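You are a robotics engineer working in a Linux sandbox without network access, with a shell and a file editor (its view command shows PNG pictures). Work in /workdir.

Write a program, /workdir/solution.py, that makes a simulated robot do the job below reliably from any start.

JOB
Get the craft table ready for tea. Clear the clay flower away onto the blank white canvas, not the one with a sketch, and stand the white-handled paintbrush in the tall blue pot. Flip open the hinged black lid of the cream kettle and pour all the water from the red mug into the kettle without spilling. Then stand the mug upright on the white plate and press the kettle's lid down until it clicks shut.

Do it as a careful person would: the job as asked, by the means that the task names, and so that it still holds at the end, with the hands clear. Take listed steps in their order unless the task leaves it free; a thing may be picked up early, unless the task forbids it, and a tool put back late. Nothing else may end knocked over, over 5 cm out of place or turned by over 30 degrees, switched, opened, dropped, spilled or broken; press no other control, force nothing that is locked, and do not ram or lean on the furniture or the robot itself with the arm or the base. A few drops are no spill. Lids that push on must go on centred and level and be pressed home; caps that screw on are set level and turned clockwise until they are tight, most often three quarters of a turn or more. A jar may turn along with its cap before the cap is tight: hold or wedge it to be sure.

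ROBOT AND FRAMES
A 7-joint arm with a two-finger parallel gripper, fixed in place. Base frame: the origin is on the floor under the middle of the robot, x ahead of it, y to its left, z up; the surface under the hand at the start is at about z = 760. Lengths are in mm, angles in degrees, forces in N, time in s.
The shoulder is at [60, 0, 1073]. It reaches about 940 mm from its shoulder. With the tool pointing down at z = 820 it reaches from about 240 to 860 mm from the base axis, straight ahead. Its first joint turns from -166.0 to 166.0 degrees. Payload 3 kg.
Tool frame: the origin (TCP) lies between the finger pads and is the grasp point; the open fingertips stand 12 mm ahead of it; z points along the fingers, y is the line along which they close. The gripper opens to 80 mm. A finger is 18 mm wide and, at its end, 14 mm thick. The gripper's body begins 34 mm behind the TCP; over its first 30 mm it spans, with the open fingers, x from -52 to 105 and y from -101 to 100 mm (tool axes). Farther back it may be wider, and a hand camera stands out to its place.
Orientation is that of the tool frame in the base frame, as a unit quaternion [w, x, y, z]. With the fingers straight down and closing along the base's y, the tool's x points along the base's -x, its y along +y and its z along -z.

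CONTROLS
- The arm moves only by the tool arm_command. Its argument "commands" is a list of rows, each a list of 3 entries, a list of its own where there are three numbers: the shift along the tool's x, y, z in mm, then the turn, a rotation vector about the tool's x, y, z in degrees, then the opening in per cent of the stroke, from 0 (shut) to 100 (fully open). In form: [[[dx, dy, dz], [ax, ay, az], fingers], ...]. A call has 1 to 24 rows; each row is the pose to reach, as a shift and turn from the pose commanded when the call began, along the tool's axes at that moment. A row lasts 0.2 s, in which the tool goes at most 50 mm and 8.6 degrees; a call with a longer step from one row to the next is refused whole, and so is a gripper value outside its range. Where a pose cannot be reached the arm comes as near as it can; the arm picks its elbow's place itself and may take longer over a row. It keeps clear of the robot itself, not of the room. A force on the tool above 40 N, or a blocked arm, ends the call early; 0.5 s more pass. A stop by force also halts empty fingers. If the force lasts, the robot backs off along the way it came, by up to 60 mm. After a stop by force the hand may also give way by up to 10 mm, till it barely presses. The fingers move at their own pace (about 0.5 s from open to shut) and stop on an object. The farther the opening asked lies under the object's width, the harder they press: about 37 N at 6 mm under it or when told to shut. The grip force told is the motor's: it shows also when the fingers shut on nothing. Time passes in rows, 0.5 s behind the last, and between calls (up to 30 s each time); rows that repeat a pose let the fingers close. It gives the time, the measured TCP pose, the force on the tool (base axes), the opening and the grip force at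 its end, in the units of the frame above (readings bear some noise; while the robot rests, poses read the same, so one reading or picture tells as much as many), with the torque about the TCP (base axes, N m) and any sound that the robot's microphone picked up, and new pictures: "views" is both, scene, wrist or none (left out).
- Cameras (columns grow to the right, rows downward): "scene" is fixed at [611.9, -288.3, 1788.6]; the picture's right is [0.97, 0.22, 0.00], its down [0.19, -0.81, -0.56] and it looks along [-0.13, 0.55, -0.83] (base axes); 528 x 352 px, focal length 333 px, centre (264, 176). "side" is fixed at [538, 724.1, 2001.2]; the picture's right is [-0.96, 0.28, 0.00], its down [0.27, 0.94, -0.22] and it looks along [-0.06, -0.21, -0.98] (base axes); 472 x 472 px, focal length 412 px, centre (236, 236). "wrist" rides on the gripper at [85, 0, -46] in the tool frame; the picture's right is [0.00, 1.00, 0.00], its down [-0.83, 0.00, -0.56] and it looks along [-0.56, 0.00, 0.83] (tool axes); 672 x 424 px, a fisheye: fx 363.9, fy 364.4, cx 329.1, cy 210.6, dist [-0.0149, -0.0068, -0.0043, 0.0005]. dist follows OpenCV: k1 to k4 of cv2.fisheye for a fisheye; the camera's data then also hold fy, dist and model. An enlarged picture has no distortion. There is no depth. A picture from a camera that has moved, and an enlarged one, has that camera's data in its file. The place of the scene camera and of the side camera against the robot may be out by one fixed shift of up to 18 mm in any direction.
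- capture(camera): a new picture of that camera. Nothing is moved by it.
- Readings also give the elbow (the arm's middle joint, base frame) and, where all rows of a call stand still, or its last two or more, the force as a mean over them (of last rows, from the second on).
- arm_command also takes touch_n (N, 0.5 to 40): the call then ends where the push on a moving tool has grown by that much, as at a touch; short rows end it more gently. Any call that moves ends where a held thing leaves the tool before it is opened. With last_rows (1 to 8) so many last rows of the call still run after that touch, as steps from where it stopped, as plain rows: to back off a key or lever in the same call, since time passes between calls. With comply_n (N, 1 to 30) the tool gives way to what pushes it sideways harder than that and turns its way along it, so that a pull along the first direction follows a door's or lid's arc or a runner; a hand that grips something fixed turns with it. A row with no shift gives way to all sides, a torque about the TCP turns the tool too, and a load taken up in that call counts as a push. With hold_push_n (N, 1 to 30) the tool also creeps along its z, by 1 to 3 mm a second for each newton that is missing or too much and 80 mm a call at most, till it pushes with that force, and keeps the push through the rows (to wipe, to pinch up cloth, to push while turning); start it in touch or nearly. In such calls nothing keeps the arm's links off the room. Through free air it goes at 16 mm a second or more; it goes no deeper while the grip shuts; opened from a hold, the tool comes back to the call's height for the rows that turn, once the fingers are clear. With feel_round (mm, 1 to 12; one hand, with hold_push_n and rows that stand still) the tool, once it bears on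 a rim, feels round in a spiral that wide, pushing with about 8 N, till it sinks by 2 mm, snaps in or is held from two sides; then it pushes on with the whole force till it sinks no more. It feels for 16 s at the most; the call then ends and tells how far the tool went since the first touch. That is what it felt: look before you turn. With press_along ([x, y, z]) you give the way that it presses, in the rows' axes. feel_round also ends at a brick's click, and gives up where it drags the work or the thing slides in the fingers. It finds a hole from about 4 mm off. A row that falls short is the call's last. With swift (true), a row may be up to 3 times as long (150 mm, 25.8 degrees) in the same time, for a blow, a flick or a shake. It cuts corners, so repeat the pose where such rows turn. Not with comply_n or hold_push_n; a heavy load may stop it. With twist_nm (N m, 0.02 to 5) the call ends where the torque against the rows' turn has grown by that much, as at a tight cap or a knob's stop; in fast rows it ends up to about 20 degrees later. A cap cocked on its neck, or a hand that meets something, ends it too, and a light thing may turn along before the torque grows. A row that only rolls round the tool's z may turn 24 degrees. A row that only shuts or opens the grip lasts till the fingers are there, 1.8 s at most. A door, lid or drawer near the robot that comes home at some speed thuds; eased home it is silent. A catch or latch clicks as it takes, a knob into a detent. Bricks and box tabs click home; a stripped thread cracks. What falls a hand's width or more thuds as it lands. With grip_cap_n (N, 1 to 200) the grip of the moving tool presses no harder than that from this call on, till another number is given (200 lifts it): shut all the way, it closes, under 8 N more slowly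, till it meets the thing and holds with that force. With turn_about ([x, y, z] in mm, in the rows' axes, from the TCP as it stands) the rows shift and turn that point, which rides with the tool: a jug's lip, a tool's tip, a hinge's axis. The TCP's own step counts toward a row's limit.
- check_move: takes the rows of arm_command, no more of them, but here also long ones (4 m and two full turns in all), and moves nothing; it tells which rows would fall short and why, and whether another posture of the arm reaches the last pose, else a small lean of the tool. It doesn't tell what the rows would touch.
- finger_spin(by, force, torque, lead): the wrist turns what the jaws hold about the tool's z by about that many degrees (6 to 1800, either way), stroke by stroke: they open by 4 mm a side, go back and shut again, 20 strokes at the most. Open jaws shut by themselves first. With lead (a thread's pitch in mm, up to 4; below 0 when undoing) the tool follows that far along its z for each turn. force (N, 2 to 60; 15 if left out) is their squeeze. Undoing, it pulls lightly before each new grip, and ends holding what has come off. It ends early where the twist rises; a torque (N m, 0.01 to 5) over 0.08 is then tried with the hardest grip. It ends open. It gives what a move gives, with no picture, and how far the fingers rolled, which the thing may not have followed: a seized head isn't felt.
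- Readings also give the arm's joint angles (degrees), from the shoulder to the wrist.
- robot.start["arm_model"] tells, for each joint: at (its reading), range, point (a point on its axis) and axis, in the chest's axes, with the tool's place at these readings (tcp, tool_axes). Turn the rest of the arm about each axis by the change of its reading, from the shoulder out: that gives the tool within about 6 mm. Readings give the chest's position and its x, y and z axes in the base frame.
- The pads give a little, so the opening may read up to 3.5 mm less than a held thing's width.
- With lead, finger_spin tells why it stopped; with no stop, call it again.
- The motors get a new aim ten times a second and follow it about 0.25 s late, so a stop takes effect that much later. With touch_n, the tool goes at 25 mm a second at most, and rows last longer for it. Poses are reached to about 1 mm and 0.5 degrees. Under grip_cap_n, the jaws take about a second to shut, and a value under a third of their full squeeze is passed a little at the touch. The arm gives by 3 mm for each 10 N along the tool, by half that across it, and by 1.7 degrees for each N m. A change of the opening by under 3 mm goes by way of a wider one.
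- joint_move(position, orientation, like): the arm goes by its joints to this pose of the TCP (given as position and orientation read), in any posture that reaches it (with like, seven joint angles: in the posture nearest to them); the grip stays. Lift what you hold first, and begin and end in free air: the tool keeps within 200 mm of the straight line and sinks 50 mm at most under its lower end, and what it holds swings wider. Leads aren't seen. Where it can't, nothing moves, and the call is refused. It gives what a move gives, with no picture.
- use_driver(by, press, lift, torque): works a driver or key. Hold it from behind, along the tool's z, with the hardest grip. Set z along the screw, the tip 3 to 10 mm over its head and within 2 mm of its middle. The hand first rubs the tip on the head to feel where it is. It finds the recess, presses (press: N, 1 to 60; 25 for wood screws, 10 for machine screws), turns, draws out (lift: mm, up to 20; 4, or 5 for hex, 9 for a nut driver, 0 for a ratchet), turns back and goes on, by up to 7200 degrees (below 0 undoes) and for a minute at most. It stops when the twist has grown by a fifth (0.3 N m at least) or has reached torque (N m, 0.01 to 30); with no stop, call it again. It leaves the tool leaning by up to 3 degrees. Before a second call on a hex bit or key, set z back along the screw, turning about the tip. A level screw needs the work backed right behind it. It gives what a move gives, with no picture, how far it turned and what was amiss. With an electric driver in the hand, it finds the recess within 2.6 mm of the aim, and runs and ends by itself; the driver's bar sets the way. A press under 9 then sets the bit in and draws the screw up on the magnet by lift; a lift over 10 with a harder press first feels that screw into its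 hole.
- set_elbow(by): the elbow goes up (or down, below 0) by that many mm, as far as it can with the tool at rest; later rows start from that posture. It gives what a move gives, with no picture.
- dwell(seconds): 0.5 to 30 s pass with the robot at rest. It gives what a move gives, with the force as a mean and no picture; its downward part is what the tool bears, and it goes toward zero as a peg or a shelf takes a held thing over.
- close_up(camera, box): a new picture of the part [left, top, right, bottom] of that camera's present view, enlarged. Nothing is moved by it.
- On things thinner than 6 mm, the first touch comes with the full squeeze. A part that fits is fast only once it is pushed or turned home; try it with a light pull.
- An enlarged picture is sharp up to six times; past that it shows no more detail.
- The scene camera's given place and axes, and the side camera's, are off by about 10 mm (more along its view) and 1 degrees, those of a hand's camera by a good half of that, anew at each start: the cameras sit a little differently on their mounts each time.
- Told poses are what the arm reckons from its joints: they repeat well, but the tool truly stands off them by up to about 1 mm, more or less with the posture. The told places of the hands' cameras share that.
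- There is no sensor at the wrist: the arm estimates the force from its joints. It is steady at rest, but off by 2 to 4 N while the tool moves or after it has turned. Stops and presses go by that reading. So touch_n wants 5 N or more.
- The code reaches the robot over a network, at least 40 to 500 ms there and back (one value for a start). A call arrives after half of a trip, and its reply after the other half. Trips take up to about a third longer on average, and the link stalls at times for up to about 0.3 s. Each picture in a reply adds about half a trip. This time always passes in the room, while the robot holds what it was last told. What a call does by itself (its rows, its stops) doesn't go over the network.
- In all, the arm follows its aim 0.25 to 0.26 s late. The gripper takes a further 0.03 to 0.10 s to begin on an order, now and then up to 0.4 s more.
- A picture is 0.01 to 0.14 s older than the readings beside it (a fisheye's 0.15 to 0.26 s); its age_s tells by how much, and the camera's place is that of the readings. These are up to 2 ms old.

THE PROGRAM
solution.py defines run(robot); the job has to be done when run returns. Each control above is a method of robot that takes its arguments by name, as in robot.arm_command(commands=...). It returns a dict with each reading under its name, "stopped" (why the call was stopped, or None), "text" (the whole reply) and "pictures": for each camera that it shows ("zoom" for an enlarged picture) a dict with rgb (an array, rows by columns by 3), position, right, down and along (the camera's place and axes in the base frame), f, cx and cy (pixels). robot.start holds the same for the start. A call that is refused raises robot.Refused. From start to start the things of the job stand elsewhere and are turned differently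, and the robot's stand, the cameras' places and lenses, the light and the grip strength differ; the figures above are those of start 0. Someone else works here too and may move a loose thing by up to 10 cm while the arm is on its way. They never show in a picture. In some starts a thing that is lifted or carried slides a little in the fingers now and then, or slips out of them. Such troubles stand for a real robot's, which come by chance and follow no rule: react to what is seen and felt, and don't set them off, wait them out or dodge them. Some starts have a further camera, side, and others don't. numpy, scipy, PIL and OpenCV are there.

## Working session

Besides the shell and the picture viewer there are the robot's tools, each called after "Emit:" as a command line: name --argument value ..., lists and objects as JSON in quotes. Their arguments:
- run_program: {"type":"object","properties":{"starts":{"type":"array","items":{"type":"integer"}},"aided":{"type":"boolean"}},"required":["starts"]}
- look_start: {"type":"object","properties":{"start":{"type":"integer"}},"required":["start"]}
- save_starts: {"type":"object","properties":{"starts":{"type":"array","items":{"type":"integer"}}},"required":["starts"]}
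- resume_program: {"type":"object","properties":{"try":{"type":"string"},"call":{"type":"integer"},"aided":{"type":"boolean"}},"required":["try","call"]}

Start 0 reads:
time: 0.0
position: [263.9, 328.3, 1277.4]
orientation: [-0.001, 0.001, 1.0, 0.0]
contact_force: [0.0, 0.0, 0.0]
moment: [0.0, 0.0, 0.0]
gripper_width: 80.1
finger_force: 0.1
joint angles: [52.6, -29.4, 3.9, 117.3, 2.0, 92.0, 56.2]
elbow: [5.1, -63.1, 1388.9]
chest position: [0.0, -0.2, 1073.1]
chest axes: [[1.0, 0.0, 0.0], [0.0, 1.0, 0.0], [0.0, 0.0, 1.0]]
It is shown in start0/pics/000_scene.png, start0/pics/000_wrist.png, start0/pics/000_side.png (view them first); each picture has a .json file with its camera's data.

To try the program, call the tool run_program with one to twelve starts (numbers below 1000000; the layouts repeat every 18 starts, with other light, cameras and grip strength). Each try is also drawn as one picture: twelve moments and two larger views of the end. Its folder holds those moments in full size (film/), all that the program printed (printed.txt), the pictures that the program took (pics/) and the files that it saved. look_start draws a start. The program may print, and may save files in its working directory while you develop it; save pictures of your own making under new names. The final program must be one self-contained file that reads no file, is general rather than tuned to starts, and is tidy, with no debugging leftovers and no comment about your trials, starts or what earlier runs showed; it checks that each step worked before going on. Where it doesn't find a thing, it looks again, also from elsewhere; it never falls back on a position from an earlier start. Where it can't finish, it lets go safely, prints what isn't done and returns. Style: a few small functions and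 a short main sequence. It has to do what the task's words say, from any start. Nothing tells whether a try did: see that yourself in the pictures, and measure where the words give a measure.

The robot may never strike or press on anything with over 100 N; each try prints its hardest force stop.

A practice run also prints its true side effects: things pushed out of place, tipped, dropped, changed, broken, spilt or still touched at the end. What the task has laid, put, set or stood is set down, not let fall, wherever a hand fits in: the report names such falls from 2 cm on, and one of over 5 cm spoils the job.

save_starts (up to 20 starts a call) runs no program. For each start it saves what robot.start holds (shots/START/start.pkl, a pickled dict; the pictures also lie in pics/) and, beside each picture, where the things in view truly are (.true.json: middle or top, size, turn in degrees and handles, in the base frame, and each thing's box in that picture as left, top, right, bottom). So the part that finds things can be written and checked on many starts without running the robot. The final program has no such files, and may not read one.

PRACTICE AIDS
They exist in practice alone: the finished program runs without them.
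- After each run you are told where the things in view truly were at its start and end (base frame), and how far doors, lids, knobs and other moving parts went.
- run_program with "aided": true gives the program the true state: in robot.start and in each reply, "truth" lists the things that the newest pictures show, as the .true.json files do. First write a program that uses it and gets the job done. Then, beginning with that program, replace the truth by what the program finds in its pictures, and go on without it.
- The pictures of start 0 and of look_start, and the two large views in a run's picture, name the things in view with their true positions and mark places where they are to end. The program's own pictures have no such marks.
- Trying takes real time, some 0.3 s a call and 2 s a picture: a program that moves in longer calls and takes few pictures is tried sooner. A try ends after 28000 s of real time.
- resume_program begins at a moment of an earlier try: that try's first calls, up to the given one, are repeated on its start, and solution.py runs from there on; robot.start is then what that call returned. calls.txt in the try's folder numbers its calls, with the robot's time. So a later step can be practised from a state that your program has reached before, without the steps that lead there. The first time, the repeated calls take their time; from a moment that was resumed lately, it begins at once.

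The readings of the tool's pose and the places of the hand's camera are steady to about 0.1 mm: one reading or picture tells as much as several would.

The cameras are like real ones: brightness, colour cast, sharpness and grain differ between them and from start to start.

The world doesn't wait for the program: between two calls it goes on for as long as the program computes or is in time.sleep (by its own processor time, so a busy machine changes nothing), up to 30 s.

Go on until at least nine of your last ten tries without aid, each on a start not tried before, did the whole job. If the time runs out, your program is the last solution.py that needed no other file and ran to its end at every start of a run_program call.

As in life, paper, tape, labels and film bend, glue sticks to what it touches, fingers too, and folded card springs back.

```bash
cd /workdir; ls -laR . | head -50; for f in start0/pics/*.json; do echo $f; cat $f; echo; done; nproc; free -g; python3 -c "import cv2, scipy, numpy; print(cv2.__version__, scipy.__version__, numpy.__version__)"; pip list 2>/dev/null
```

```text
.:
total 16
drwxr-xr-x  4 agent agent 4096 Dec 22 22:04 .
drwxr-xr-x 22 root  root  4096 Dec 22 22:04 ..
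drwxr-xr-x  2 agent agent 4096 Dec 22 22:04 pics
drwxr-xr-x  3 agent agent 4096 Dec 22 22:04 start0

./pics:
total 8
drwxr-xr-x 2 agent agent 4096 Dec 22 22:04 .
drwxr-xr-x 4 agent agent 4096 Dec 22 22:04 ..

./start0:
total 12
drwxr-xr-x 3 agent agent 4096 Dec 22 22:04 .
drwxr-xr-x 4 agent agent 4096 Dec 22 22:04 ..
drwxr-xr-x 2 agent agent 4096 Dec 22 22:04 pics

./start0/pics:
total 1196
drwxr-xr-x 2 agent agent   4096 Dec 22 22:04 .
drwxr-xr-x 3 agent agent   4096 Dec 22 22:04 ..
-rw-r--r-- 1 agent agent    195 Jan  1  1970 000_scene.json
-rw-r--r-- 1 agent agent 303163 Jan  1  1970 000_scene.png
-rw-r--r-- 1 agent agent    196 Jan  1  1970 000_side.json
-rw-r--r-- 1 agent agent 452116 Jan  1  1970 000_side.png
-rw-r--r-- 1 agent agent    273 Jan  1  1970 000_wrist.json
-rw-r--r-- 1 agent agent 441144 Jan  1  1970 000_wrist.png
start0/pics/000_scene.json
{"position": [611.9, -288.3, 1788.6], "right": [0.9746, 0.224, 0.0], "down": [0.1857, -0.8079, -0.5593], "along": [-0.1253, 0.5451, -0.8289], "f": 333.1, "cx": 264.0, "cy": 176.0, "age_s": 0.115}
start0/pics/000_side.json
{"position": [538.0, 724.1, 2001.2], "right": [-0.9605, 0.2781, 0.0], "down": [0.2712, 0.9367, -0.2216], "along": [-0.0616, -0.2128, -0.9751], "f": 412.0, "cx": 236.0, "cy": 236.0, "age_s": 0.128}
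start0/pics/000_wrist.json
{"position": [178.8, 327.8, 1324.2], "right": [0.0011, 1.0, -0.0001], "down": [0.8277, -0.0008, 0.5612], "along": [0.5612, -0.0008, -0.8277], "f": 363.9, "cx": 329.1, "cy": 210.6, "fy": 364.4, "dist": [-0.0149, -0.0068, -0.0043, 0.0005], "model": "fisheye", "age_s": 0.212}
2
               total        used        free      shared  buff/cache   available
Mem:               3           0           3           0           0           3
Swap:              0           0           0
4.12.0 1.16.1 2.3.5
```

View /workdir/start0/pics/000_scene.png

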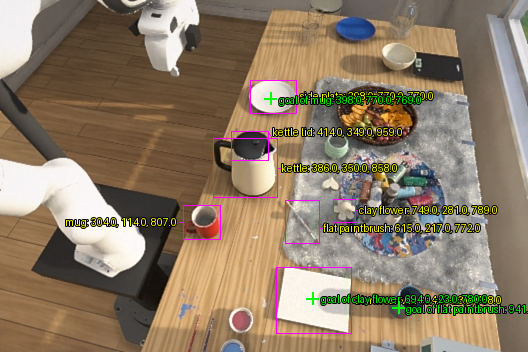

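View /workdir/start0/pics/000_wrist.png

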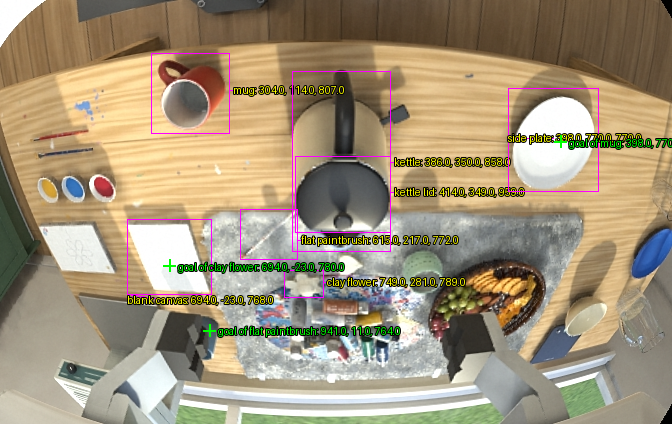

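View /workdir/start0/pics/000_side.png

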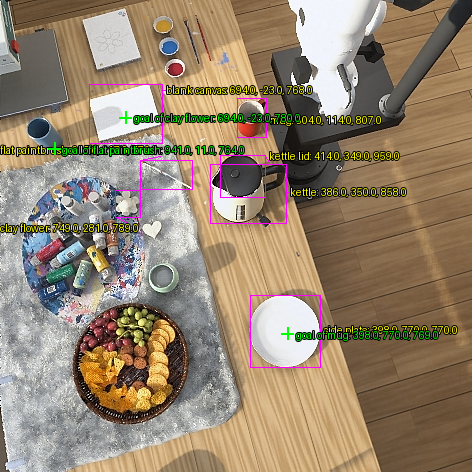

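Emit:
save_starts --starts '[0,1,2,3,4,5,6,7,8,9,10,11,12,13,14,15,16,17]'

```text
shots/0: start.pkl, pics/000_scene.true.json, pics/000_wrist.true.json, pics/000_side.true.json
shots/1: start.pkl, pics/000_scene.true.json, pics/000_wrist.true.json, pics/000_side.true.json
shots/2: start.pkl, pics/000_scene.true.json, pics/000_wrist.true.json, pics/000_side.true.json
shots/3: start.pkl, pics/000_scene.true.json, pics/000_wrist.true.json, pics/000_side.true.json
shots/4: start.pkl, pics/000_scene.true.json, pics/000_wrist.true.json, pics/000_side.true.json
shots/5: start.pkl, pics/000_scene.true.json, pics/000_wrist.true.json, pics/000_side.true.json
shots/6: start.pkl, pics/000_scene.true.json, pics/000_wrist.true.json, pics/000_side.true.json
shots/7: start.pkl, pics/000_scene.true.json, pics/000_wrist.true.json, pics/000_side.true.json
shots/8: start.pkl, pics/000_scene.true.json, pics/000_wrist.true.json, pics/000_side.true.json
shots/9: start.pkl, pics/000_scene.true.json, pics/000_wrist.true.json, pics/000_side.true.json
shots/10: start.pkl, pics/000_scene.true.json, pics/000_wrist.true.json, pics/000_side.true.json
shots/11: start.pkl, pics/000_scene.true.json, pics/000_wrist.true.json, pics/000_side.true.json
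shots/12: start.pkl, pics/000_scene.true.json, pics/000_wrist.true.json, pics/000_side.true.json
shots/13: start.pkl, pics/000_scene.true.json, pics/000_wrist.true.json, pics/000_side.true.json
shots/14: start.pkl, pics/000_scene.true.json, pics/000_wrist.true.json, pics/000_side.true.json
shots/15: start.pkl, pics/000_scene.true.json, pics/000_wrist.true.json, pics/000_side.true.json
shots/16: start.pkl, pics/000_scene.true.json, pics/000_wrist.true.json, pics/000_side.true.json
shots/17: start.pkl, pics/000_scene.true.json, pics/000_wrist.true.json, pics/000_side.true.json
```

```bash
cd /workdir; ls -R shots/0; cat shots/0/pics/000_scene.true.json; echo; cat shots/0/pics/000_side.true.json; echo; python3 -c "
import pickle
s=pickle.load(open('shots/0/start.pkl','rb'))
for k,v in s.items():
    if k!='pictures': print(k,v)
for k,v in s['pictures'].items(): print(k,{a:(b if a!='rgb' else b.shape) for a,b in v.items()})
"; python3 --version; python3 -c "import sklearn" ; python3 -c "import torch"; python3 -c "import matplotlib"; python3 -c "import skimage"; which gcc
```

```text
shots/0:
pics
start.pkl

shots/0/pics:
000_scene.json
000_scene.png
000_scene.true.json
000_side.json
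000_side.png
000_side.true.json
000_wrist.json
000_wrist.png
000_wrist.true.json
{"time_s": 0.0, "things": [{"name": "clay flower", "centre": [749.0, 281.0, 789.0], "size": [73.0, 82.0, 35.0], "yaw": -180.0, "tilt": 0, "foot_top_z": [772.0, 807.0], "box": [333, 199, 355, 222]}, {"name": "blank canvas", "centre": [694.0, -23.0, 768.0], "size": [200.0, 150.0, 17.0], "yaw": 2.0, "tilt": 0, "foot_top_z": [760.0, 777.0], "box": [276, 267, 351, 333]}, {"name": "flat paintbrush", "centre": [615.0, 217.0, 772.0], "size": [186.0, 7.0, 7.0], "yaw": -45.0, "tilt": 0, "foot_top_z": [768.0, 775.0], "box": [285, 200, 319, 243]}, {"name": "brush pot", "top": [941.0, 11.0, 764.0], "size": [45.0, 45.0], "yaw": 115.0}, {"name": "kettle lid", "centre": [414.0, 349.0, 959.0], "handles": [[430.0, 350.0, 982.0]], "moves": "turns", "axis": [0.0, -1.0, 0.0], "pivot": [356.0, 350.0, 959.0], "now": -0.0, "shut_open": [0.0, 82.0], "box": [231, 131, 268, 160]}, {"name": "mug", "centre": [304.0, 114.0, 807.0], "size": [116.0, 78.0, 95.0], "yaw": -143.0, "tilt": 0, "foot_top_z": [760.0, 855.0], "handles": [[261.0, 82.0, 815.0]], "box": [183, 205, 220, 239]}, {"name": "kettle", "centre": [386.0, 350.0, 858.0], "size": [219.0, 156.0, 196.0], "yaw": -180.0, "tilt": 0, "foot_top_z": [760.0, 956.0], "handles": [[292.0, 350.0, 873.0]], "box": [213, 138, 277, 197]}, {"name": "side plate", "centre": [398.0, 770.0, 770.0], "size": [200.0, 197.0, 20.0], "yaw": -22.0, "tilt": 0, "foot_top_z": [760.0, 780.0], "box": [250, 80, 296, 113]}]}
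{"time_s": 0.0, "things": [{"name": "clay flower", "centre": [749.0, 281.0, 789.0], "size": [73.0, 82.0, 35.0], "yaw": -180.0, "tilt": 0, "foot_top_z": [772.0, 807.0], "box": [115, 190, 140, 217]}, {"name": "blank canvas", "centre": [694.0, -23.0, 768.0], "size": [200.0, 150.0, 17.0], "yaw": 2.0, "tilt": 0, "foot_top_z": [760.0, 777.0], "box": [89, 84, 162, 143]}, {"name": "flat paintbrush", "centre": [615.0, 217.0, 772.0], "size": [186.0, 7.0, 7.0], "yaw": -45.0, "tilt": 0, "foot_top_z": [768.0, 775.0], "box": [140, 160, 192, 189]}, {"name": "brush pot", "top": [941.0, 11.0, 764.0], "size": [45.0, 45.0], "yaw": 115.0}, {"name": "kettle lid", "centre": [414.0, 349.0, 959.0], "handles": [[430.0, 350.0, 982.0]], "moves": "turns", "axis": [0.0, -1.0, 0.0], "pivot": [356.0, 350.0, 959.0], "now": -0.0, "shut_open": [0.0, 82.0], "box": [220, 155, 265, 197]}, {"name": "mug", "centre": [304.0, 114.0, 807.0], "size": [116.0, 78.0, 95.0], "yaw": -143.0, "tilt": 0, "foot_top_z": [760.0, 855.0], "handles": [[261.0, 82.0, 815.0]], "box": [237, 98, 266, 137]}, {"name": "kettle", "centre": [386.0, 350.0, 858.0], "size": [219.0, 156.0, 196.0], "yaw": -180.0, "tilt": 0, "foot_top_z": [760.0, 956.0], "handles": [[292.0, 350.0, 873.0]], "box": [210, 164, 286, 223]}, {"name": "side plate", "centre": [398.0, 770.0, 770.0], "size": [200.0, 197.0, 20.0], "yaw": -22.0, "tilt": 0, "foot_top_z": [760.0, 780.0], "box": [250, 295, 320, 367]}]}
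stopped None
text time: 0.0
position: [263.9, 328.3, 1277.4]
orientation: [-0.001, 0.001, 1.0, 0.0]
contact_force: [0.0, 0.0, 0.0]
moment: [0.0, 0.0, 0.0]
gripper_width: 80.1
finger_force: 0.1
joint angles: [52.6, -29.4, 3.9, 117.3, 2.0, 92.0, 56.2]
elbow: [5.1, -63.1, 1388.9]
chest position: [0.0, -0.2, 1073.1]
chest axes: [[1.0, 0.0, 0.0], [0.0, 1.0, 0.0], [0.0, 0.0, 1.0]]
time 0.0
position [263.9, 328.3, 1277.4]
orientation [-0.001, 0.001, 1.0, 0.0]
contact_force [0.0, 0.0, 0.0]
moment [0.0, 0.0, 0.0]
gripper_width 80.1
finger_force 0.1
joint angles [52.6, -29.4, 3.9, 117.3, 2.0, 92.0, 56.2]
elbow [5.1, -63.1, 1388.9]
chest position [0.0, -0.2, 1073.1]
chest axes [[1.0, 0.0, 0.0], [0.0, 1.0, 0.0], [0.0, 0.0, 1.0]]
arm_model {'at': [52.64, -29.37, 3.9, 117.33, 1.96, 92.0, 56.16], 'range': [[-164.0, 164.0], [-99.0, 99.0], [-164.0, 164.0], [6.0, 174.0], [-164.0, 164.0], [-33.0, 179.0], [-209.0, 119.0]], 'point': [[60.0, 0.0, 0.0], [60.0, 0.0, 0.0], [-34.1, -123.2, 275.4], [5.0, -62.8, 315.7], [215.1, 255.0, 411.4], [215.1, 255.0, 411.4], [264.1, 328.0, 304.4]], 'axis': [[0.0, 0.0, 1.0], [-0.7948, 0.6068, 0.0], [-0.2976, -0.3899, 0.8714], [-0.829, 0.5583, -0.0334], [0.5573, 0.8296, 0.0346], [-0.8301, 0.5576, 0.0008], [-0.0009, 0.0002, -1.0]], 'slides': [False, False, False, False, False, False, False], 'tcp': [264.0, 328.0, 204.4], 'tool_axes': [[-1.0, 0.0009, 0.0009], [0.0009, 1.0, 0.0002], [-0.0009, 0.0002, -1.0]]}
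scene {'position': array([ 611.9, -288.3, 1788.6]), 'right': array([0.9746, 0.224 , 0.    ]), 'down': array([ 0.1857, -0.8079, -0.5593]), 'along': array([-0.1253,  0.5451, -0.8289]), 'f': 333.1, 'cx': 264.0, 'cy': 176.0, 'age_s': 0.115, 'rgb': (352, 528, 3)}
wrist {'position': array([ 178.8,  327.8, 1324.2]), 'right': array([ 1.1e-03,  1.0e+00, -1.0e-04]), 'down': array([ 8.277e-01, -8.000e-04,  5.612e-01]), 'along': array([ 5.612e-01, -8.000e-04, -8.277e-01]), 'f': 363.9, 'cx': 329.1, 'cy': 210.6, 'fy': 364.4, 'dist': array([-0.0149, -0.0068, -0.0043,  0.0005]), 'model': 'fisheye', 'age_s': 0.212, 'rgb': (424, 672, 3)}
side {'position': array([ 538. ,  724.1, 2001.2]), 'right': array([-0.9605,  0.2781,  0.    ]), 'down': array([ 0.2712,  0.9367, -0.2216]), 'along': array([-0.0616, -0.2128, -0.9751]), 'f': 412.0, 'cx': 236.0, 'cy': 236.0, 'age_s': 0.128, 'rgb': (472, 472, 3)}
Python 3.13.15Traceback (most recent call last):
  File "<string>", line 1, in <module>
    import sklearn
ModuleNotFoundError: No module named 'sklearn'
Traceback (most recent call last):
  File "<string>", line 1, in <module>
    import torch
ModuleNotFoundError: No module named 'torch'
Traceback (most recent call last):
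  File "<string>", line 1, in <module>
    import matplotlib
ModuleNotFoundError: No module named 'matplotlib'
Traceback (most recent call last):
  File "<string>", line 1, in <module>
    import skimage
ModuleNotFoundError: No module named 'skimage'
which: no gcc in (/usr/local/sbin:/usr/local/bin:/usr/sbin:/usr/bin:/sbin:/bin)
```

```bash
cd /workdir; cat > tr.py <<'E'
import json,pickle,glob,sys
def truth(s):
    d={}
    for f in sorted(glob.glob(f'shots/{s}/pics/*.true.json')):
        for t in json.load(open(f))['things']: d[t['name']]=t
    return d
if __name__=='__main__':
  names=set()
  for s in range(18): names|=set(truth(s))
  for n in sorted(names):
    print(n)
    for s in range(18):
        t=truth(s).get(n)
        if t: print('  ',s,' '.join(f"{k}={v}" for k,v in t.items() if k not in('name','box','moves')).replace('.0,',',').replace('.0]',']'))
        else: print('  ',s,None)
  for s in range(18):
    st=pickle.load(open(f'shots/{s}/start.pkl','rb'))
    print(s,st['position'],st['orientation'],st['chest position'],st['pictures']['scene']['position'],list(st['pictures']), st['pictures']['wrist']['f'],st['pictures']['wrist']['rgb'].shape)
E
python3 tr.py
```

```text
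blank canvas
   0 centre=[694, -23, 768] size=[200, 150, 17] yaw=2.0 tilt=0 foot_top_z=[760, 777]
   1 centre=[694, 51, 768] size=[200, 150, 17] yaw=-91.0 tilt=0 foot_top_z=[760, 777]
   2 centre=[725, 30, 768] size=[200, 150, 17] yaw=-102.0 tilt=0 foot_top_z=[760, 777]
   3 centre=[613, 62, 768] size=[200, 150, 17] yaw=-87.0 tilt=0 foot_top_z=[760, 777]
   4 centre=[676, -15, 768] size=[200, 150, 17] yaw=166.0 tilt=0 foot_top_z=[760, 777]
   5 centre=[683, -5, 768] size=[200, 150, 17] yaw=6.0 tilt=0 foot_top_z=[760, 777]
   6 centre=[670, 34, 768] size=[200, 150, 17] yaw=73.0 tilt=0 foot_top_z=[760, 777]
   7 centre=[671, -108, 768] size=[200, 150, 17] yaw=-146.0 tilt=0 foot_top_z=[760, 777]
   8 centre=[724, -56, 768] size=[200, 150, 17] yaw=110.0 tilt=0 foot_top_z=[760, 777]
   9 centre=[710, 1, 768] size=[200, 150, 17] yaw=147.0 tilt=0 foot_top_z=[760, 777]
   10 centre=[704, -94, 768] size=[200, 150, 17] yaw=7.0 tilt=0 foot_top_z=[760, 777]
   11 centre=[745, 171, 768] size=[200, 150, 17] yaw=9.0 tilt=0 foot_top_z=[760, 777]
   12 centre=[600, 29, 768] size=[200, 150, 17] yaw=-90.0 tilt=0 foot_top_z=[760, 777]
   13 centre=[607, -2, 768] size=[200, 150, 17] yaw=-102.0 tilt=0 foot_top_z=[760, 777]
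   14 centre=[660, 2, 768] size=[200, 150, 17] yaw=-25.0 tilt=0 foot_top_z=[760, 777]
   15 centre=[654, 52, 768] size=[200, 150, 17] yaw=104.0 tilt=0 foot_top_z=[760, 777]
   16 centre=[670, -83, 768] size=[200, 150, 17] yaw=90.0 tilt=0 foot_top_z=[760, 777]
   17 centre=[557, -494, 768] size=[200, 150, 17] yaw=134.0 tilt=0 foot_top_z=[760, 777]
brush pot
   0 top=[941, 11, 764] size=[45, 45] yaw=115.0
   1 top=[903, 101, 764] size=[45, 45] yaw=-7.0
   2 top=[890, 74, 764] size=[45, 45] yaw=48.0
   3 top=[901, 86, 764] size=[45, 45] yaw=74.0
   4 top=[958, 5, 764] size=[45, 45] yaw=98.0
   5 top=[967, 34, 764] size=[45, 45] yaw=115.0
   6 top=[924, 96, 764] size=[45, 45] yaw=149.0
   7 top=[945, -92, 764] size=[45, 45] yaw=-125.0
   8 top=[938, 25, 764] size=[45, 45] yaw=83.0
   9 top=[948, 11, 764] size=[45, 45] yaw=-6.0
   10 top=[966, -21, 764] size=[45, 45] yaw=-172.0
   11 top=[938, 165, 764] size=[45, 45] yaw=116.0
   12 top=[972, 76, 764] size=[45, 45] yaw=7.0
   13 top=[942, 60, 764] size=[45, 45] yaw=148.0
   14 top=[931, 38, 764] size=[45, 45] yaw=97.0
   15 top=[962, 35, 764] size=[45, 45] yaw=164.0
   16 top=[829, -73, 764] size=[45, 45] yaw=154.0
   17 top=[680, -611, 764] size=[45, 45] yaw=-174.0
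clay flower
   0 centre=[749, 281, 789] size=[73, 82, 35] yaw=-180.0 tilt=0 foot_top_z=[772, 807]
   1 centre=[700, 381, 789] size=[73, 82, 35] yaw=180.0 tilt=0 foot_top_z=[772, 807]
   2 centre=[749, 381, 789] size=[73, 82, 35] yaw=-180.0 tilt=0 foot_top_z=[772, 807]
   3 centre=[699, 381, 789] size=[73, 82, 35] yaw=-180.0 tilt=0 foot_top_z=[772, 807]
   4 centre=[699, 331, 789] size=[73, 82, 35] yaw=-180.0 tilt=0 foot_top_z=[772, 807]
   5 centre=[699, 331, 789] size=[73, 82, 35] yaw=-180.0 tilt=0 foot_top_z=[772, 807]
   6 centre=[699, 381, 789] size=[73, 82, 35] yaw=-180.0 tilt=0 foot_top_z=[772, 807]
   7 centre=[699, 231, 789] size=[73, 82, 35] yaw=-180.0 tilt=0 foot_top_z=[772, 807]
   8 centre=[750, 281, 789] size=[73, 82, 35] yaw=180.0 tilt=0 foot_top_z=[772, 807]
   9 centre=[750, 331, 789] size=[73, 82, 35] yaw=180.0 tilt=0 foot_top_z=[772, 807]
   10 centre=[699, 231, 789] size=[73, 82, 35] yaw=-180.0 tilt=0 foot_top_z=[772, 807]
   11 centre=[750, 481, 789] size=[73, 82, 35] yaw=180.0 tilt=0 foot_top_z=[772, 807]
   12 centre=[700, 381, 789] size=[73, 82, 35] yaw=180.0 tilt=0 foot_top_z=[772, 807]
   13 centre=[699, 331, 789] size=[73, 82, 35] yaw=-180.0 tilt=0 foot_top_z=[772, 807]
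   14 centre=[700, 331, 789] size=[73, 82, 35] yaw=180.0 tilt=0 foot_top_z=[772, 807]
   15 centre=[749, 381, 789] size=[73, 82, 35] yaw=-180.0 tilt=0 foot_top_z=[772, 807]
   16 centre=[749, 281, 789] size=[73, 82, 35] yaw=-180.0 tilt=0 foot_top_z=[772, 807]
   17 centre=[835, -296, 789] size=[73, 82, 35] yaw=135.0 tilt=0 foot_top_z=[772, 807]
dryer switch
   0 None
   1 None
   2 None
   3 centre=[864, -59, 993] axis=[0, 0, 1] pivot=[868, -60, 993] now=-10.0 shut_open=[-10, 10]
   4 None
   5 None
   6 None
   7 None
   8 None
   9 None
   10 centre=[864, -209, 993] axis=[0, 0, 1] pivot=[868, -210, 993] now=-10.0 shut_open=[-10, 10]
   11 None
   12 None
   13 None
   14 None
   15 None
   16 None
   17 None
flat paintbrush
   0 centre=[615, 217, 772] size=[186, 7, 7] yaw=-45.0 tilt=0 foot_top_z=[768, 775]
   1 centre=[588, 343, 772] size=[186, 7, 7] yaw=-101.0 tilt=0 foot_top_z=[768, 775]
   2 centre=[611, 362, 772] size=[186, 7, 7] yaw=51.0 tilt=0 foot_top_z=[768, 775]
   3 centre=[607, 307, 772] size=[186, 7, 7] yaw=95.0 tilt=0 foot_top_z=[768, 775]
   4 centre=[532, 286, 772] size=[186, 7, 7] yaw=-96.0 tilt=0 foot_top_z=[768, 775]
   5 centre=[555, 203, 772] size=[186, 7, 7] yaw=62.0 tilt=0 foot_top_z=[768, 775]
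   6 centre=[583, 305, 772] size=[186, 7, 7] yaw=-1.0 tilt=0 foot_top_z=[768, 775]
   7 centre=[543, 259, 772] size=[186, 7, 7] yaw=-72.0 tilt=0 foot_top_z=[768, 775]
   8 centre=[612, 431, 772] size=[186, 7, 7] yaw=58.0 tilt=0 foot_top_z=[768, 775]
   9 centre=[617, 247, 772] size=[186, 7, 7] yaw=133.0 tilt=0 foot_top_z=[768, 775]
   10 centre=[569, 147, 772] size=[186, 7, 7] yaw=142.0 tilt=0 foot_top_z=[768, 775]
   11 centre=[589, 393, 772] size=[186, 7, 7] yaw=75.0 tilt=0 foot_top_z=[768, 775]
   12 centre=[536, 457, 772] size=[186, 7, 7] yaw=99.0 tilt=0 foot_top_z=[768, 775]
   13 centre=[584, 257, 772] size=[186, 7, 7] yaw=-7.0 tilt=0 foot_top_z=[768, 775]
   14 centre=[566, 269, 772] size=[186, 7, 7] yaw=-141.0 tilt=0 foot_top_z=[768, 775]
   15 centre=[645, 345, 772] size=[186, 7, 7] yaw=108.0 tilt=0 foot_top_z=[768, 775]
   16 centre=[604, 264, 772] size=[186, 7, 7] yaw=-107.0 tilt=0 foot_top_z=[768, 775]
   17 centre=[734, -220, 772] size=[186, 7, 7] yaw=-64.0 tilt=0 foot_top_z=[768, 775]
kettle
   0 centre=[386, 350, 858] size=[219, 156, 196] yaw=-180.0 tilt=0 foot_top_z=[760, 956] handles=[[292, 350, 873]]
   1 centre=[336, 450, 858] size=[219, 156, 196] yaw=180.0 tilt=0 foot_top_z=[760, 956] handles=[[243, 450, 873]]
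   2 centre=[393, 446, 858] size=[219, 156, 196] yaw=93.0 tilt=0 foot_top_z=[760, 956] handles=[[388, 540, 873]]
   3 centre=[403, 390, 858] size=[219, 156, 196] yaw=-136.0 tilt=0 foot_top_z=[760, 956] handles=[[336, 325, 873]]
   4 centre=[337, 332, 858] size=[219, 156, 196] yaw=-71.0 tilt=0 foot_top_z=[760, 956] handles=[[368, 244, 873]]
   5 centre=[315, 418, 858] size=[219, 156, 196] yaw=-168.0 tilt=0 foot_top_z=[760, 956] handles=[[224, 399, 873]]
   6 centre=[336, 450, 858] size=[219, 156, 196] yaw=-180.0 tilt=0 foot_top_z=[760, 956] handles=[[242, 450, 873]]
   7 centre=[308, 308, 858] size=[219, 156, 196] yaw=5.0 tilt=0 foot_top_z=[760, 956] handles=[[402, 316, 873]]
   8 centre=[396, 412, 858] size=[219, 156, 196] yaw=112.0 tilt=0 foot_top_z=[760, 956] handles=[[360, 498, 873]]
   9 centre=[374, 398, 858] size=[219, 156, 196] yaw=99.0 tilt=0 foot_top_z=[760, 956] handles=[[359, 490, 873]]
   10 centre=[295, 203, 858] size=[219, 156, 196] yaw=141.0 tilt=0 foot_top_z=[760, 956] handles=[[223, 261, 873]]
   11 centre=[359, 560, 858] size=[219, 156, 196] yaw=-4.0 tilt=0 foot_top_z=[760, 956] handles=[[452, 553, 873]]
   12 centre=[341, 417, 858] size=[219, 156, 196] yaw=13.0 tilt=0 foot_top_z=[760, 956] handles=[[432, 437, 873]]
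   13 centre=[405, 421, 858] size=[219, 156, 196] yaw=-9.0 tilt=0 foot_top_z=[760, 956] handles=[[498, 407, 873]]
   14 centre=[327, 391, 858] size=[219, 156, 196] yaw=88.0 tilt=0 foot_top_z=[760, 956] handles=[[331, 485, 873]]
   15 centre=[352, 443, 858] size=[219, 156, 196] yaw=169.0 tilt=0 foot_top_z=[760, 956] handles=[[260, 460, 873]]
   16 centre=[397, 318, 858] size=[219, 156, 196] yaw=4.0 tilt=0 foot_top_z=[760, 956] handles=[[491, 325, 873]]
   17 centre=[527, -14, 858] size=[219, 156, 196] yaw=129.0 tilt=0 foot_top_z=[760, 956] handles=[[468, 58, 873]]
kettle lid
   0 centre=[414, 349, 959] handles=[[430, 350, 982]] axis=[0, -1, 0] pivot=[356, 350, 959] now=-0.0 shut_open=[0, 82]
   1 centre=[364, 449, 959] handles=[[381, 450, 982]] axis=[0, -1, 0] pivot=[306, 450, 959] now=-0.0 shut_open=[0, 82]
   2 centre=[393, 418, 959] handles=[[395, 402, 982]] axis=[-1, -0.05, 0] pivot=[391, 476, 959] now=-0.0 shut_open=[0, 82]
   3 centre=[423, 409, 959] handles=[[434, 421, 982]] axis=[0.7, -0.71, 0] pivot=[381, 369, 959] now=-0.0 shut_open=[0, 82]
   4 centre=[329, 359, 959] handles=[[323, 374, 982]] axis=[0.94, 0.33, 0] pivot=[347, 304, 959] now=-0.0 shut_open=[0, 82]
   5 centre=[343, 424, 959] handles=[[359, 428, 982]] axis=[0.21, -0.98, 0] pivot=[286, 412, 959] now=-0.0 shut_open=[0, 82]
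   6 centre=[364, 449, 959] handles=[[380, 450, 982]] axis=[0, -1, 0] pivot=[306, 450, 959] now=-0.0 shut_open=[0, 82]
   7 centre=[280, 306, 959] handles=[[264, 304, 982]] axis=[-0.09, 1, 0] pivot=[338, 310, 959] now=-0.0 shut_open=[0, 82]
   8 centre=[406, 386, 959] handles=[[413, 371, 982]] axis=[-0.92, -0.38, 0] pivot=[385, 440, 959] now=-0.0 shut_open=[0, 82]
   9 centre=[378, 370, 959] handles=[[381, 354, 982]] axis=[-0.99, -0.16, 0] pivot=[369, 428, 959] now=-0.0 shut_open=[0, 82]
   10 centre=[317, 185, 959] handles=[[330, 175, 982]] axis=[-0.63, -0.78, 0] pivot=[272, 222, 959] now=-0.0 shut_open=[0, 82]
   11 centre=[331, 562, 959] handles=[[314, 563, 982]] axis=[0.07, 1, 0] pivot=[389, 558, 959] now=-0.0 shut_open=[0, 82]
   12 centre=[313, 411, 959] handles=[[298, 407, 982]] axis=[-0.22, 0.98, 0] pivot=[370, 423, 959] now=-0.0 shut_open=[0, 82]
   13 centre=[377, 426, 959] handles=[[361, 428, 982]] axis=[0.15, 0.99, 0] pivot=[435, 417, 959] now=-0.0 shut_open=[0, 82]
   14 centre=[326, 363, 959] handles=[[326, 347, 982]] axis=[-1, 0.04, 0] pivot=[329, 421, 959] now=-0.0 shut_open=[0, 82]
   15 centre=[380, 437, 959] handles=[[396, 435, 982]] axis=[-0.18, -0.98, 0] pivot=[323, 448, 959] now=-0.0 shut_open=[0, 82]
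   16 centre=[369, 317, 959] handles=[[353, 315, 982]] axis=[-0.07, 1, 0] pivot=[427, 320, 959] now=-0.0 shut_open=[0, 82]
   17 centre=[545, -36, 959] handles=[[555, -48, 982]] axis=[-0.77, -0.64, 0] pivot=[508, 9, 959] now=-0.0 shut_open=[0, 82]
mug
   0 centre=[304, 114, 807] size=[116, 78, 95] yaw=-143.0 tilt=0 foot_top_z=[760, 855] handles=[[261, 82, 815]]
   1 centre=[343, 248, 807] size=[116, 78, 95] yaw=-64.0 tilt=0 foot_top_z=[760, 855] handles=[[367, 200, 815]]
   2 centre=[480, 183, 807] size=[116, 78, 95] yaw=-106.0 tilt=0 foot_top_z=[760, 855] handles=[[466, 131, 815]]
   3 centre=[343, 59, 807] size=[116, 78, 95] yaw=-113.0 tilt=0 foot_top_z=[760, 855] handles=[[322, 10, 815]]
   4 centre=[359, 107, 807] size=[116, 78, 95] yaw=-161.0 tilt=0 foot_top_z=[760, 855] handles=[[308, 90, 815]]
   5 centre=[379, 83, 807] size=[116, 78, 95] yaw=-173.0 tilt=0 foot_top_z=[760, 855] handles=[[326, 76, 815]]
   6 centre=[329, 67, 807] size=[116, 78, 95] yaw=172.0 tilt=0 foot_top_z=[760, 855] handles=[[276, 74, 815]]
   7 centre=[454, 79, 807] size=[116, 78, 95] yaw=152.0 tilt=0 foot_top_z=[760, 855] handles=[[407, 104, 815]]
   8 centre=[308, 155, 807] size=[116, 78, 95] yaw=-66.0 tilt=0 foot_top_z=[760, 855] handles=[[330, 105, 815]]
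   9 centre=[504, 95, 807] size=[116, 78, 95] yaw=-79.0 tilt=0 foot_top_z=[760, 855] handles=[[515, 43, 815]]
   10 centre=[462, -25, 807] size=[116, 78, 95] yaw=33.0 tilt=0 foot_top_z=[760, 855] handles=[[507, 4, 815]]
   11 centre=[293, 241, 807] size=[116, 78, 95] yaw=-83.0 tilt=0 foot_top_z=[760, 855] handles=[[299, 188, 815]]
   12 centre=[399, 166, 807] size=[116, 78, 95] yaw=-18.0 tilt=0 foot_top_z=[760, 855] handles=[[450, 149, 815]]
   13 centre=[304, 164, 807] size=[116, 78, 95] yaw=100.0 tilt=0 foot_top_z=[760, 855] handles=[[294, 216, 815]]
   14 centre=[458, 110, 807] size=[116, 78, 95] yaw=114.0 tilt=0 foot_top_z=[760, 855] handles=[[436, 159, 815]]
   15 centre=[465, 113, 807] size=[116, 78, 95] yaw=-63.0 tilt=0 foot_top_z=[760, 855] handles=[[490, 65, 815]]
   16 centre=[500, 139, 807] size=[116, 78, 95] yaw=178.0 tilt=0 foot_top_z=[760, 855] handles=[[447, 140, 815]]
   17 centre=[438, -199, 807] size=[116, 78, 95] yaw=-142.0 tilt=0 foot_top_z=[760, 855] handles=[[396, -232, 815]]
red paint dish
   0 None
   1 None
   2 None
   3 None
   4 None
   5 None
   6 None
   7 None
   8 None
   9 None
   10 centre=[450, -180, 773] size=[66, 64, 25] yaw=180.0 tilt=0 foot_top_z=[760, 785]
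   11 None
   12 None
   13 None
   14 None
   15 None
   16 None
   17 None
side plate
   0 centre=[398, 770, 770] size=[200, 197, 20] yaw=-22.0 tilt=0 foot_top_z=[760, 780]
   1 centre=[400, 754, 770] size=[200, 197, 20] yaw=47.0 tilt=0 foot_top_z=[760, 780]
   2 centre=[474, 725, 770] size=[200, 197, 20] yaw=-63.0 tilt=0 foot_top_z=[760, 780]
   3 centre=[424, 736, 770] size=[200, 197, 20] yaw=-151.0 tilt=0 foot_top_z=[760, 780]
   4 centre=[407, 656, 770] size=[200, 197, 20] yaw=-165.0 tilt=0 foot_top_z=[760, 780]
   5 centre=[320, 779, 770] size=[200, 197, 20] yaw=-46.0 tilt=0 foot_top_z=[760, 780]
   6 centre=[316, 755, 770] size=[200, 197, 20] yaw=14.0 tilt=0 foot_top_z=[760, 780]
   7 centre=[430, 612, 770] size=[200, 197, 20] yaw=-108.0 tilt=0 foot_top_z=[760, 780]
   8 centre=[472, 786, 770] size=[200, 197, 20] yaw=-169.0 tilt=0 foot_top_z=[760, 780]
   9 centre=[412, 729, 770] size=[200, 197, 20] yaw=73.0 tilt=0 foot_top_z=[760, 780]
   10 centre=[305, 569, 770] size=[200, 197, 20] yaw=171.0 tilt=0 foot_top_z=[760, 780]
   11 centre=[432, 807, 770] size=[200, 197, 20] yaw=-34.0 tilt=0 foot_top_z=[760, 780]
   12 centre=[436, 716, 770] size=[200, 197, 20] yaw=-79.0 tilt=0 foot_top_z=[760, 780]
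   13 centre=[317, 821, 770] size=[200, 197, 20] yaw=92.0 tilt=0 foot_top_z=[760, 780]
   14 centre=[338, 775, 770] size=[200, 197, 20] yaw=47.0 tilt=0 foot_top_z=[760, 780]
   15 centre=[349, 790, 770] size=[200, 197, 20] yaw=133.0 tilt=0 foot_top_z=[760, 780]
   16 centre=[440, 737, 770] size=[200, 197, 20] yaw=143.0 tilt=0 foot_top_z=[760, 780]
   17 centre=[759, 151, 770] size=[200, 197, 20] yaw=-103.0 tilt=0 foot_top_z=[760, 780]
0 [263.9, 328.3, 1277.4] [-0.001, 0.001, 1.0, 0.0] [0.0, -0.2, 1073.1] [ 611.9 -288.3 1788.6] ['scene', 'wrist', 'side'] 363.9 (424, 672, 3)
1 [225.4, 344.3, 1287.0] [0.0, 0.001, 1.0, 0.0] [-0.1, 0.0, 1073.2] [-143.   808.3 1658.3] ['scene', 'wrist', 'side'] 363.9 (424, 672, 3)
2 [200.7, 445.2, 1227.6] [-0.001, 0.0, 1.0, 0.0] [-0.2, 0.0, 1072.8] [ 637.7 1034.1 1725.2] ['scene', 'wrist', 'side'] 363.9 (424, 672, 3)
3 [552.1, -4.6, 1261.9] [0.0, 0.0, 1.0, 0.0] [-0.2, -0.2, 1073.1] [ 516.4 1178.1 1621.7] ['scene', 'wrist', 'side'] 363.9 (424, 672, 3)
4 [374.7, 45.5, 1202.2] [0.0, 0.0, 1.0, 0.0] [0.2, -0.0, 1073.0] [ 716.3  998.4 1768.8] ['scene', 'wrist', 'side'] 363.9 (424, 672, 3)
5 [377.4, -33.3, 1211.6] [0.0, 0.0, 1.0, 0.0] [0.0, 0.2, 1073.1] [ 597.9 1342.2 1524.4] ['scene', 'wrist', 'side'] 363.9 (424, 672, 3)
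6 [303.0, 424.4, 1230.6] [0.0, 0.0, 1.0, 0.0] [-0.0, 0.1, 1072.9] [1201.3 -193.1 2018.6] ['scene', 'wrist', 'side'] 363.9 (424, 672, 3)
7 [393.6, -80.4, 1222.3] [0.0, 0.0, 1.0, 0.0] [-0.1, -0.0, 1073.1] [ -65.   934.7 1574.8] ['scene', 'wrist', 'side'] 363.9 (424, 672, 3)
8 [348.4, 301.3, 1189.5] [0.0, 0.002, 1.0, 0.0] [-0.1, 0.1, 1073.2] [1340.3  452.1 1671.2] ['scene', 'wrist', 'side'] 363.9 (424, 672, 3)
9 [334.5, 256.3, 1292.2] [0.0, 0.001, 1.0, 0.0] [-0.1, -0.2, 1073.1] [ -87.  1054.  2008.6] ['scene', 'wrist', 'side'] 363.9 (424, 672, 3)
10 [525.4, -65.7, 1189.5] [0.0, 0.0, 1.0, 0.0] [-0.1, 0.1, 1073.1] [ 268.5 1078.4 1564.1] ['scene', 'wrist', 'side'] 363.9 (424, 672, 3)
11 [108.9, 406.6, 1239.7] [0.0, 0.0, 1.0, -0.001] [-0.0, -0.0, 1072.9] [ 191.5 1013.4 1832.1] ['scene', 'wrist', 'side'] 363.9 (424, 672, 3)
12 [513.6, -32.9, 1275.8] [0.0, 0.001, 1.0, 0.0] [0.1, -0.0, 1073.0] [1148.5  -68.6 1700.4] ['scene', 'wrist', 'side'] 363.9 (424, 672, 3)
13 [427.7, 96.8, 1280.5] [0.001, 0.0, 1.0, 0.0] [-0.0, -0.1, 1072.9] [1277.6  173.8 1679.9] ['scene', 'wrist', 'side'] 363.9 (424, 672, 3)
14 [440.9, 18.8, 1287.1] [0.0, -0.001, 1.0, -0.001] [-0.0, 0.2, 1073.2] [ 183.7  937.1 1823.5] ['scene', 'wrist', 'side'] 363.9 (424, 672, 3)
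15 [446.7, 332.4, 1295.4] [0.0, 0.0, 1.0, 0.0] [-0.1, -0.0, 1072.9] [ 1.0132e+03 -9.0000e-01  1.8673e+03] ['scene', 'wrist', 'side'] 363.9 (424, 672, 3)
16 [401.3, 273.8, 1276.9] [0.0, 0.0, 1.0, 0.0] [0.1, -0.1, 1072.9] [ 128.  1110.7 1596.3] ['scene', 'wrist', 'side'] 363.9 (424, 672, 3)
17 [378.6, -126.2, 1268.9] [0.001, 0.0, 1.0, 0.0] [-0.0, -0.1, 1072.9] [1138.5  376.5 1721.1] ['scene', 'wrist', 'side'] 363.9 (424, 672, 3)
```

```bash
cd /workdir; mkdir -p v; python3 -c "
import pickle,numpy as np,cv2
for cam in ['wrist','scene']:
  for h in range(2):
    ims=[pickle.load(open(f'shots/{s}/start.pkl','rb'))['pictures'][cam]['rgb'] for s in range(h*9,h*9+9)]
    print([i.shape for i in ims])
    M=np.vstack([np.hstack(ims[r*3:r*3+3]) for r in range(3)])
    cv2.imwrite(f'v/{cam}{h}.png',M[...,::-1])
"
```

```text
[(424, 672, 3), (424, 672, 3), (424, 672, 3), (424, 672, 3), (424, 672, 3), (424, 672, 3), (424, 672, 3), (424, 672, 3), (424, 672, 3)]
[(424, 672, 3), (424, 672, 3), (424, 672, 3), (424, 672, 3), (424, 672, 3), (424, 672, 3), (424, 672, 3), (424, 672, 3), (424, 672, 3)]
[(352, 528, 3), (352, 528, 3), (352, 528, 3), (352, 528, 3), (352, 528, 3), (352, 528, 3), (352, 528, 3), (352, 528, 3), (352, 528, 3)]
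[(352, 528, 3), (352, 528, 3), (352, 528, 3), (352, 528, 3), (352, 528, 3), (352, 528, 3), (352, 528, 3), (352, 528, 3), (352, 528, 3)]
```

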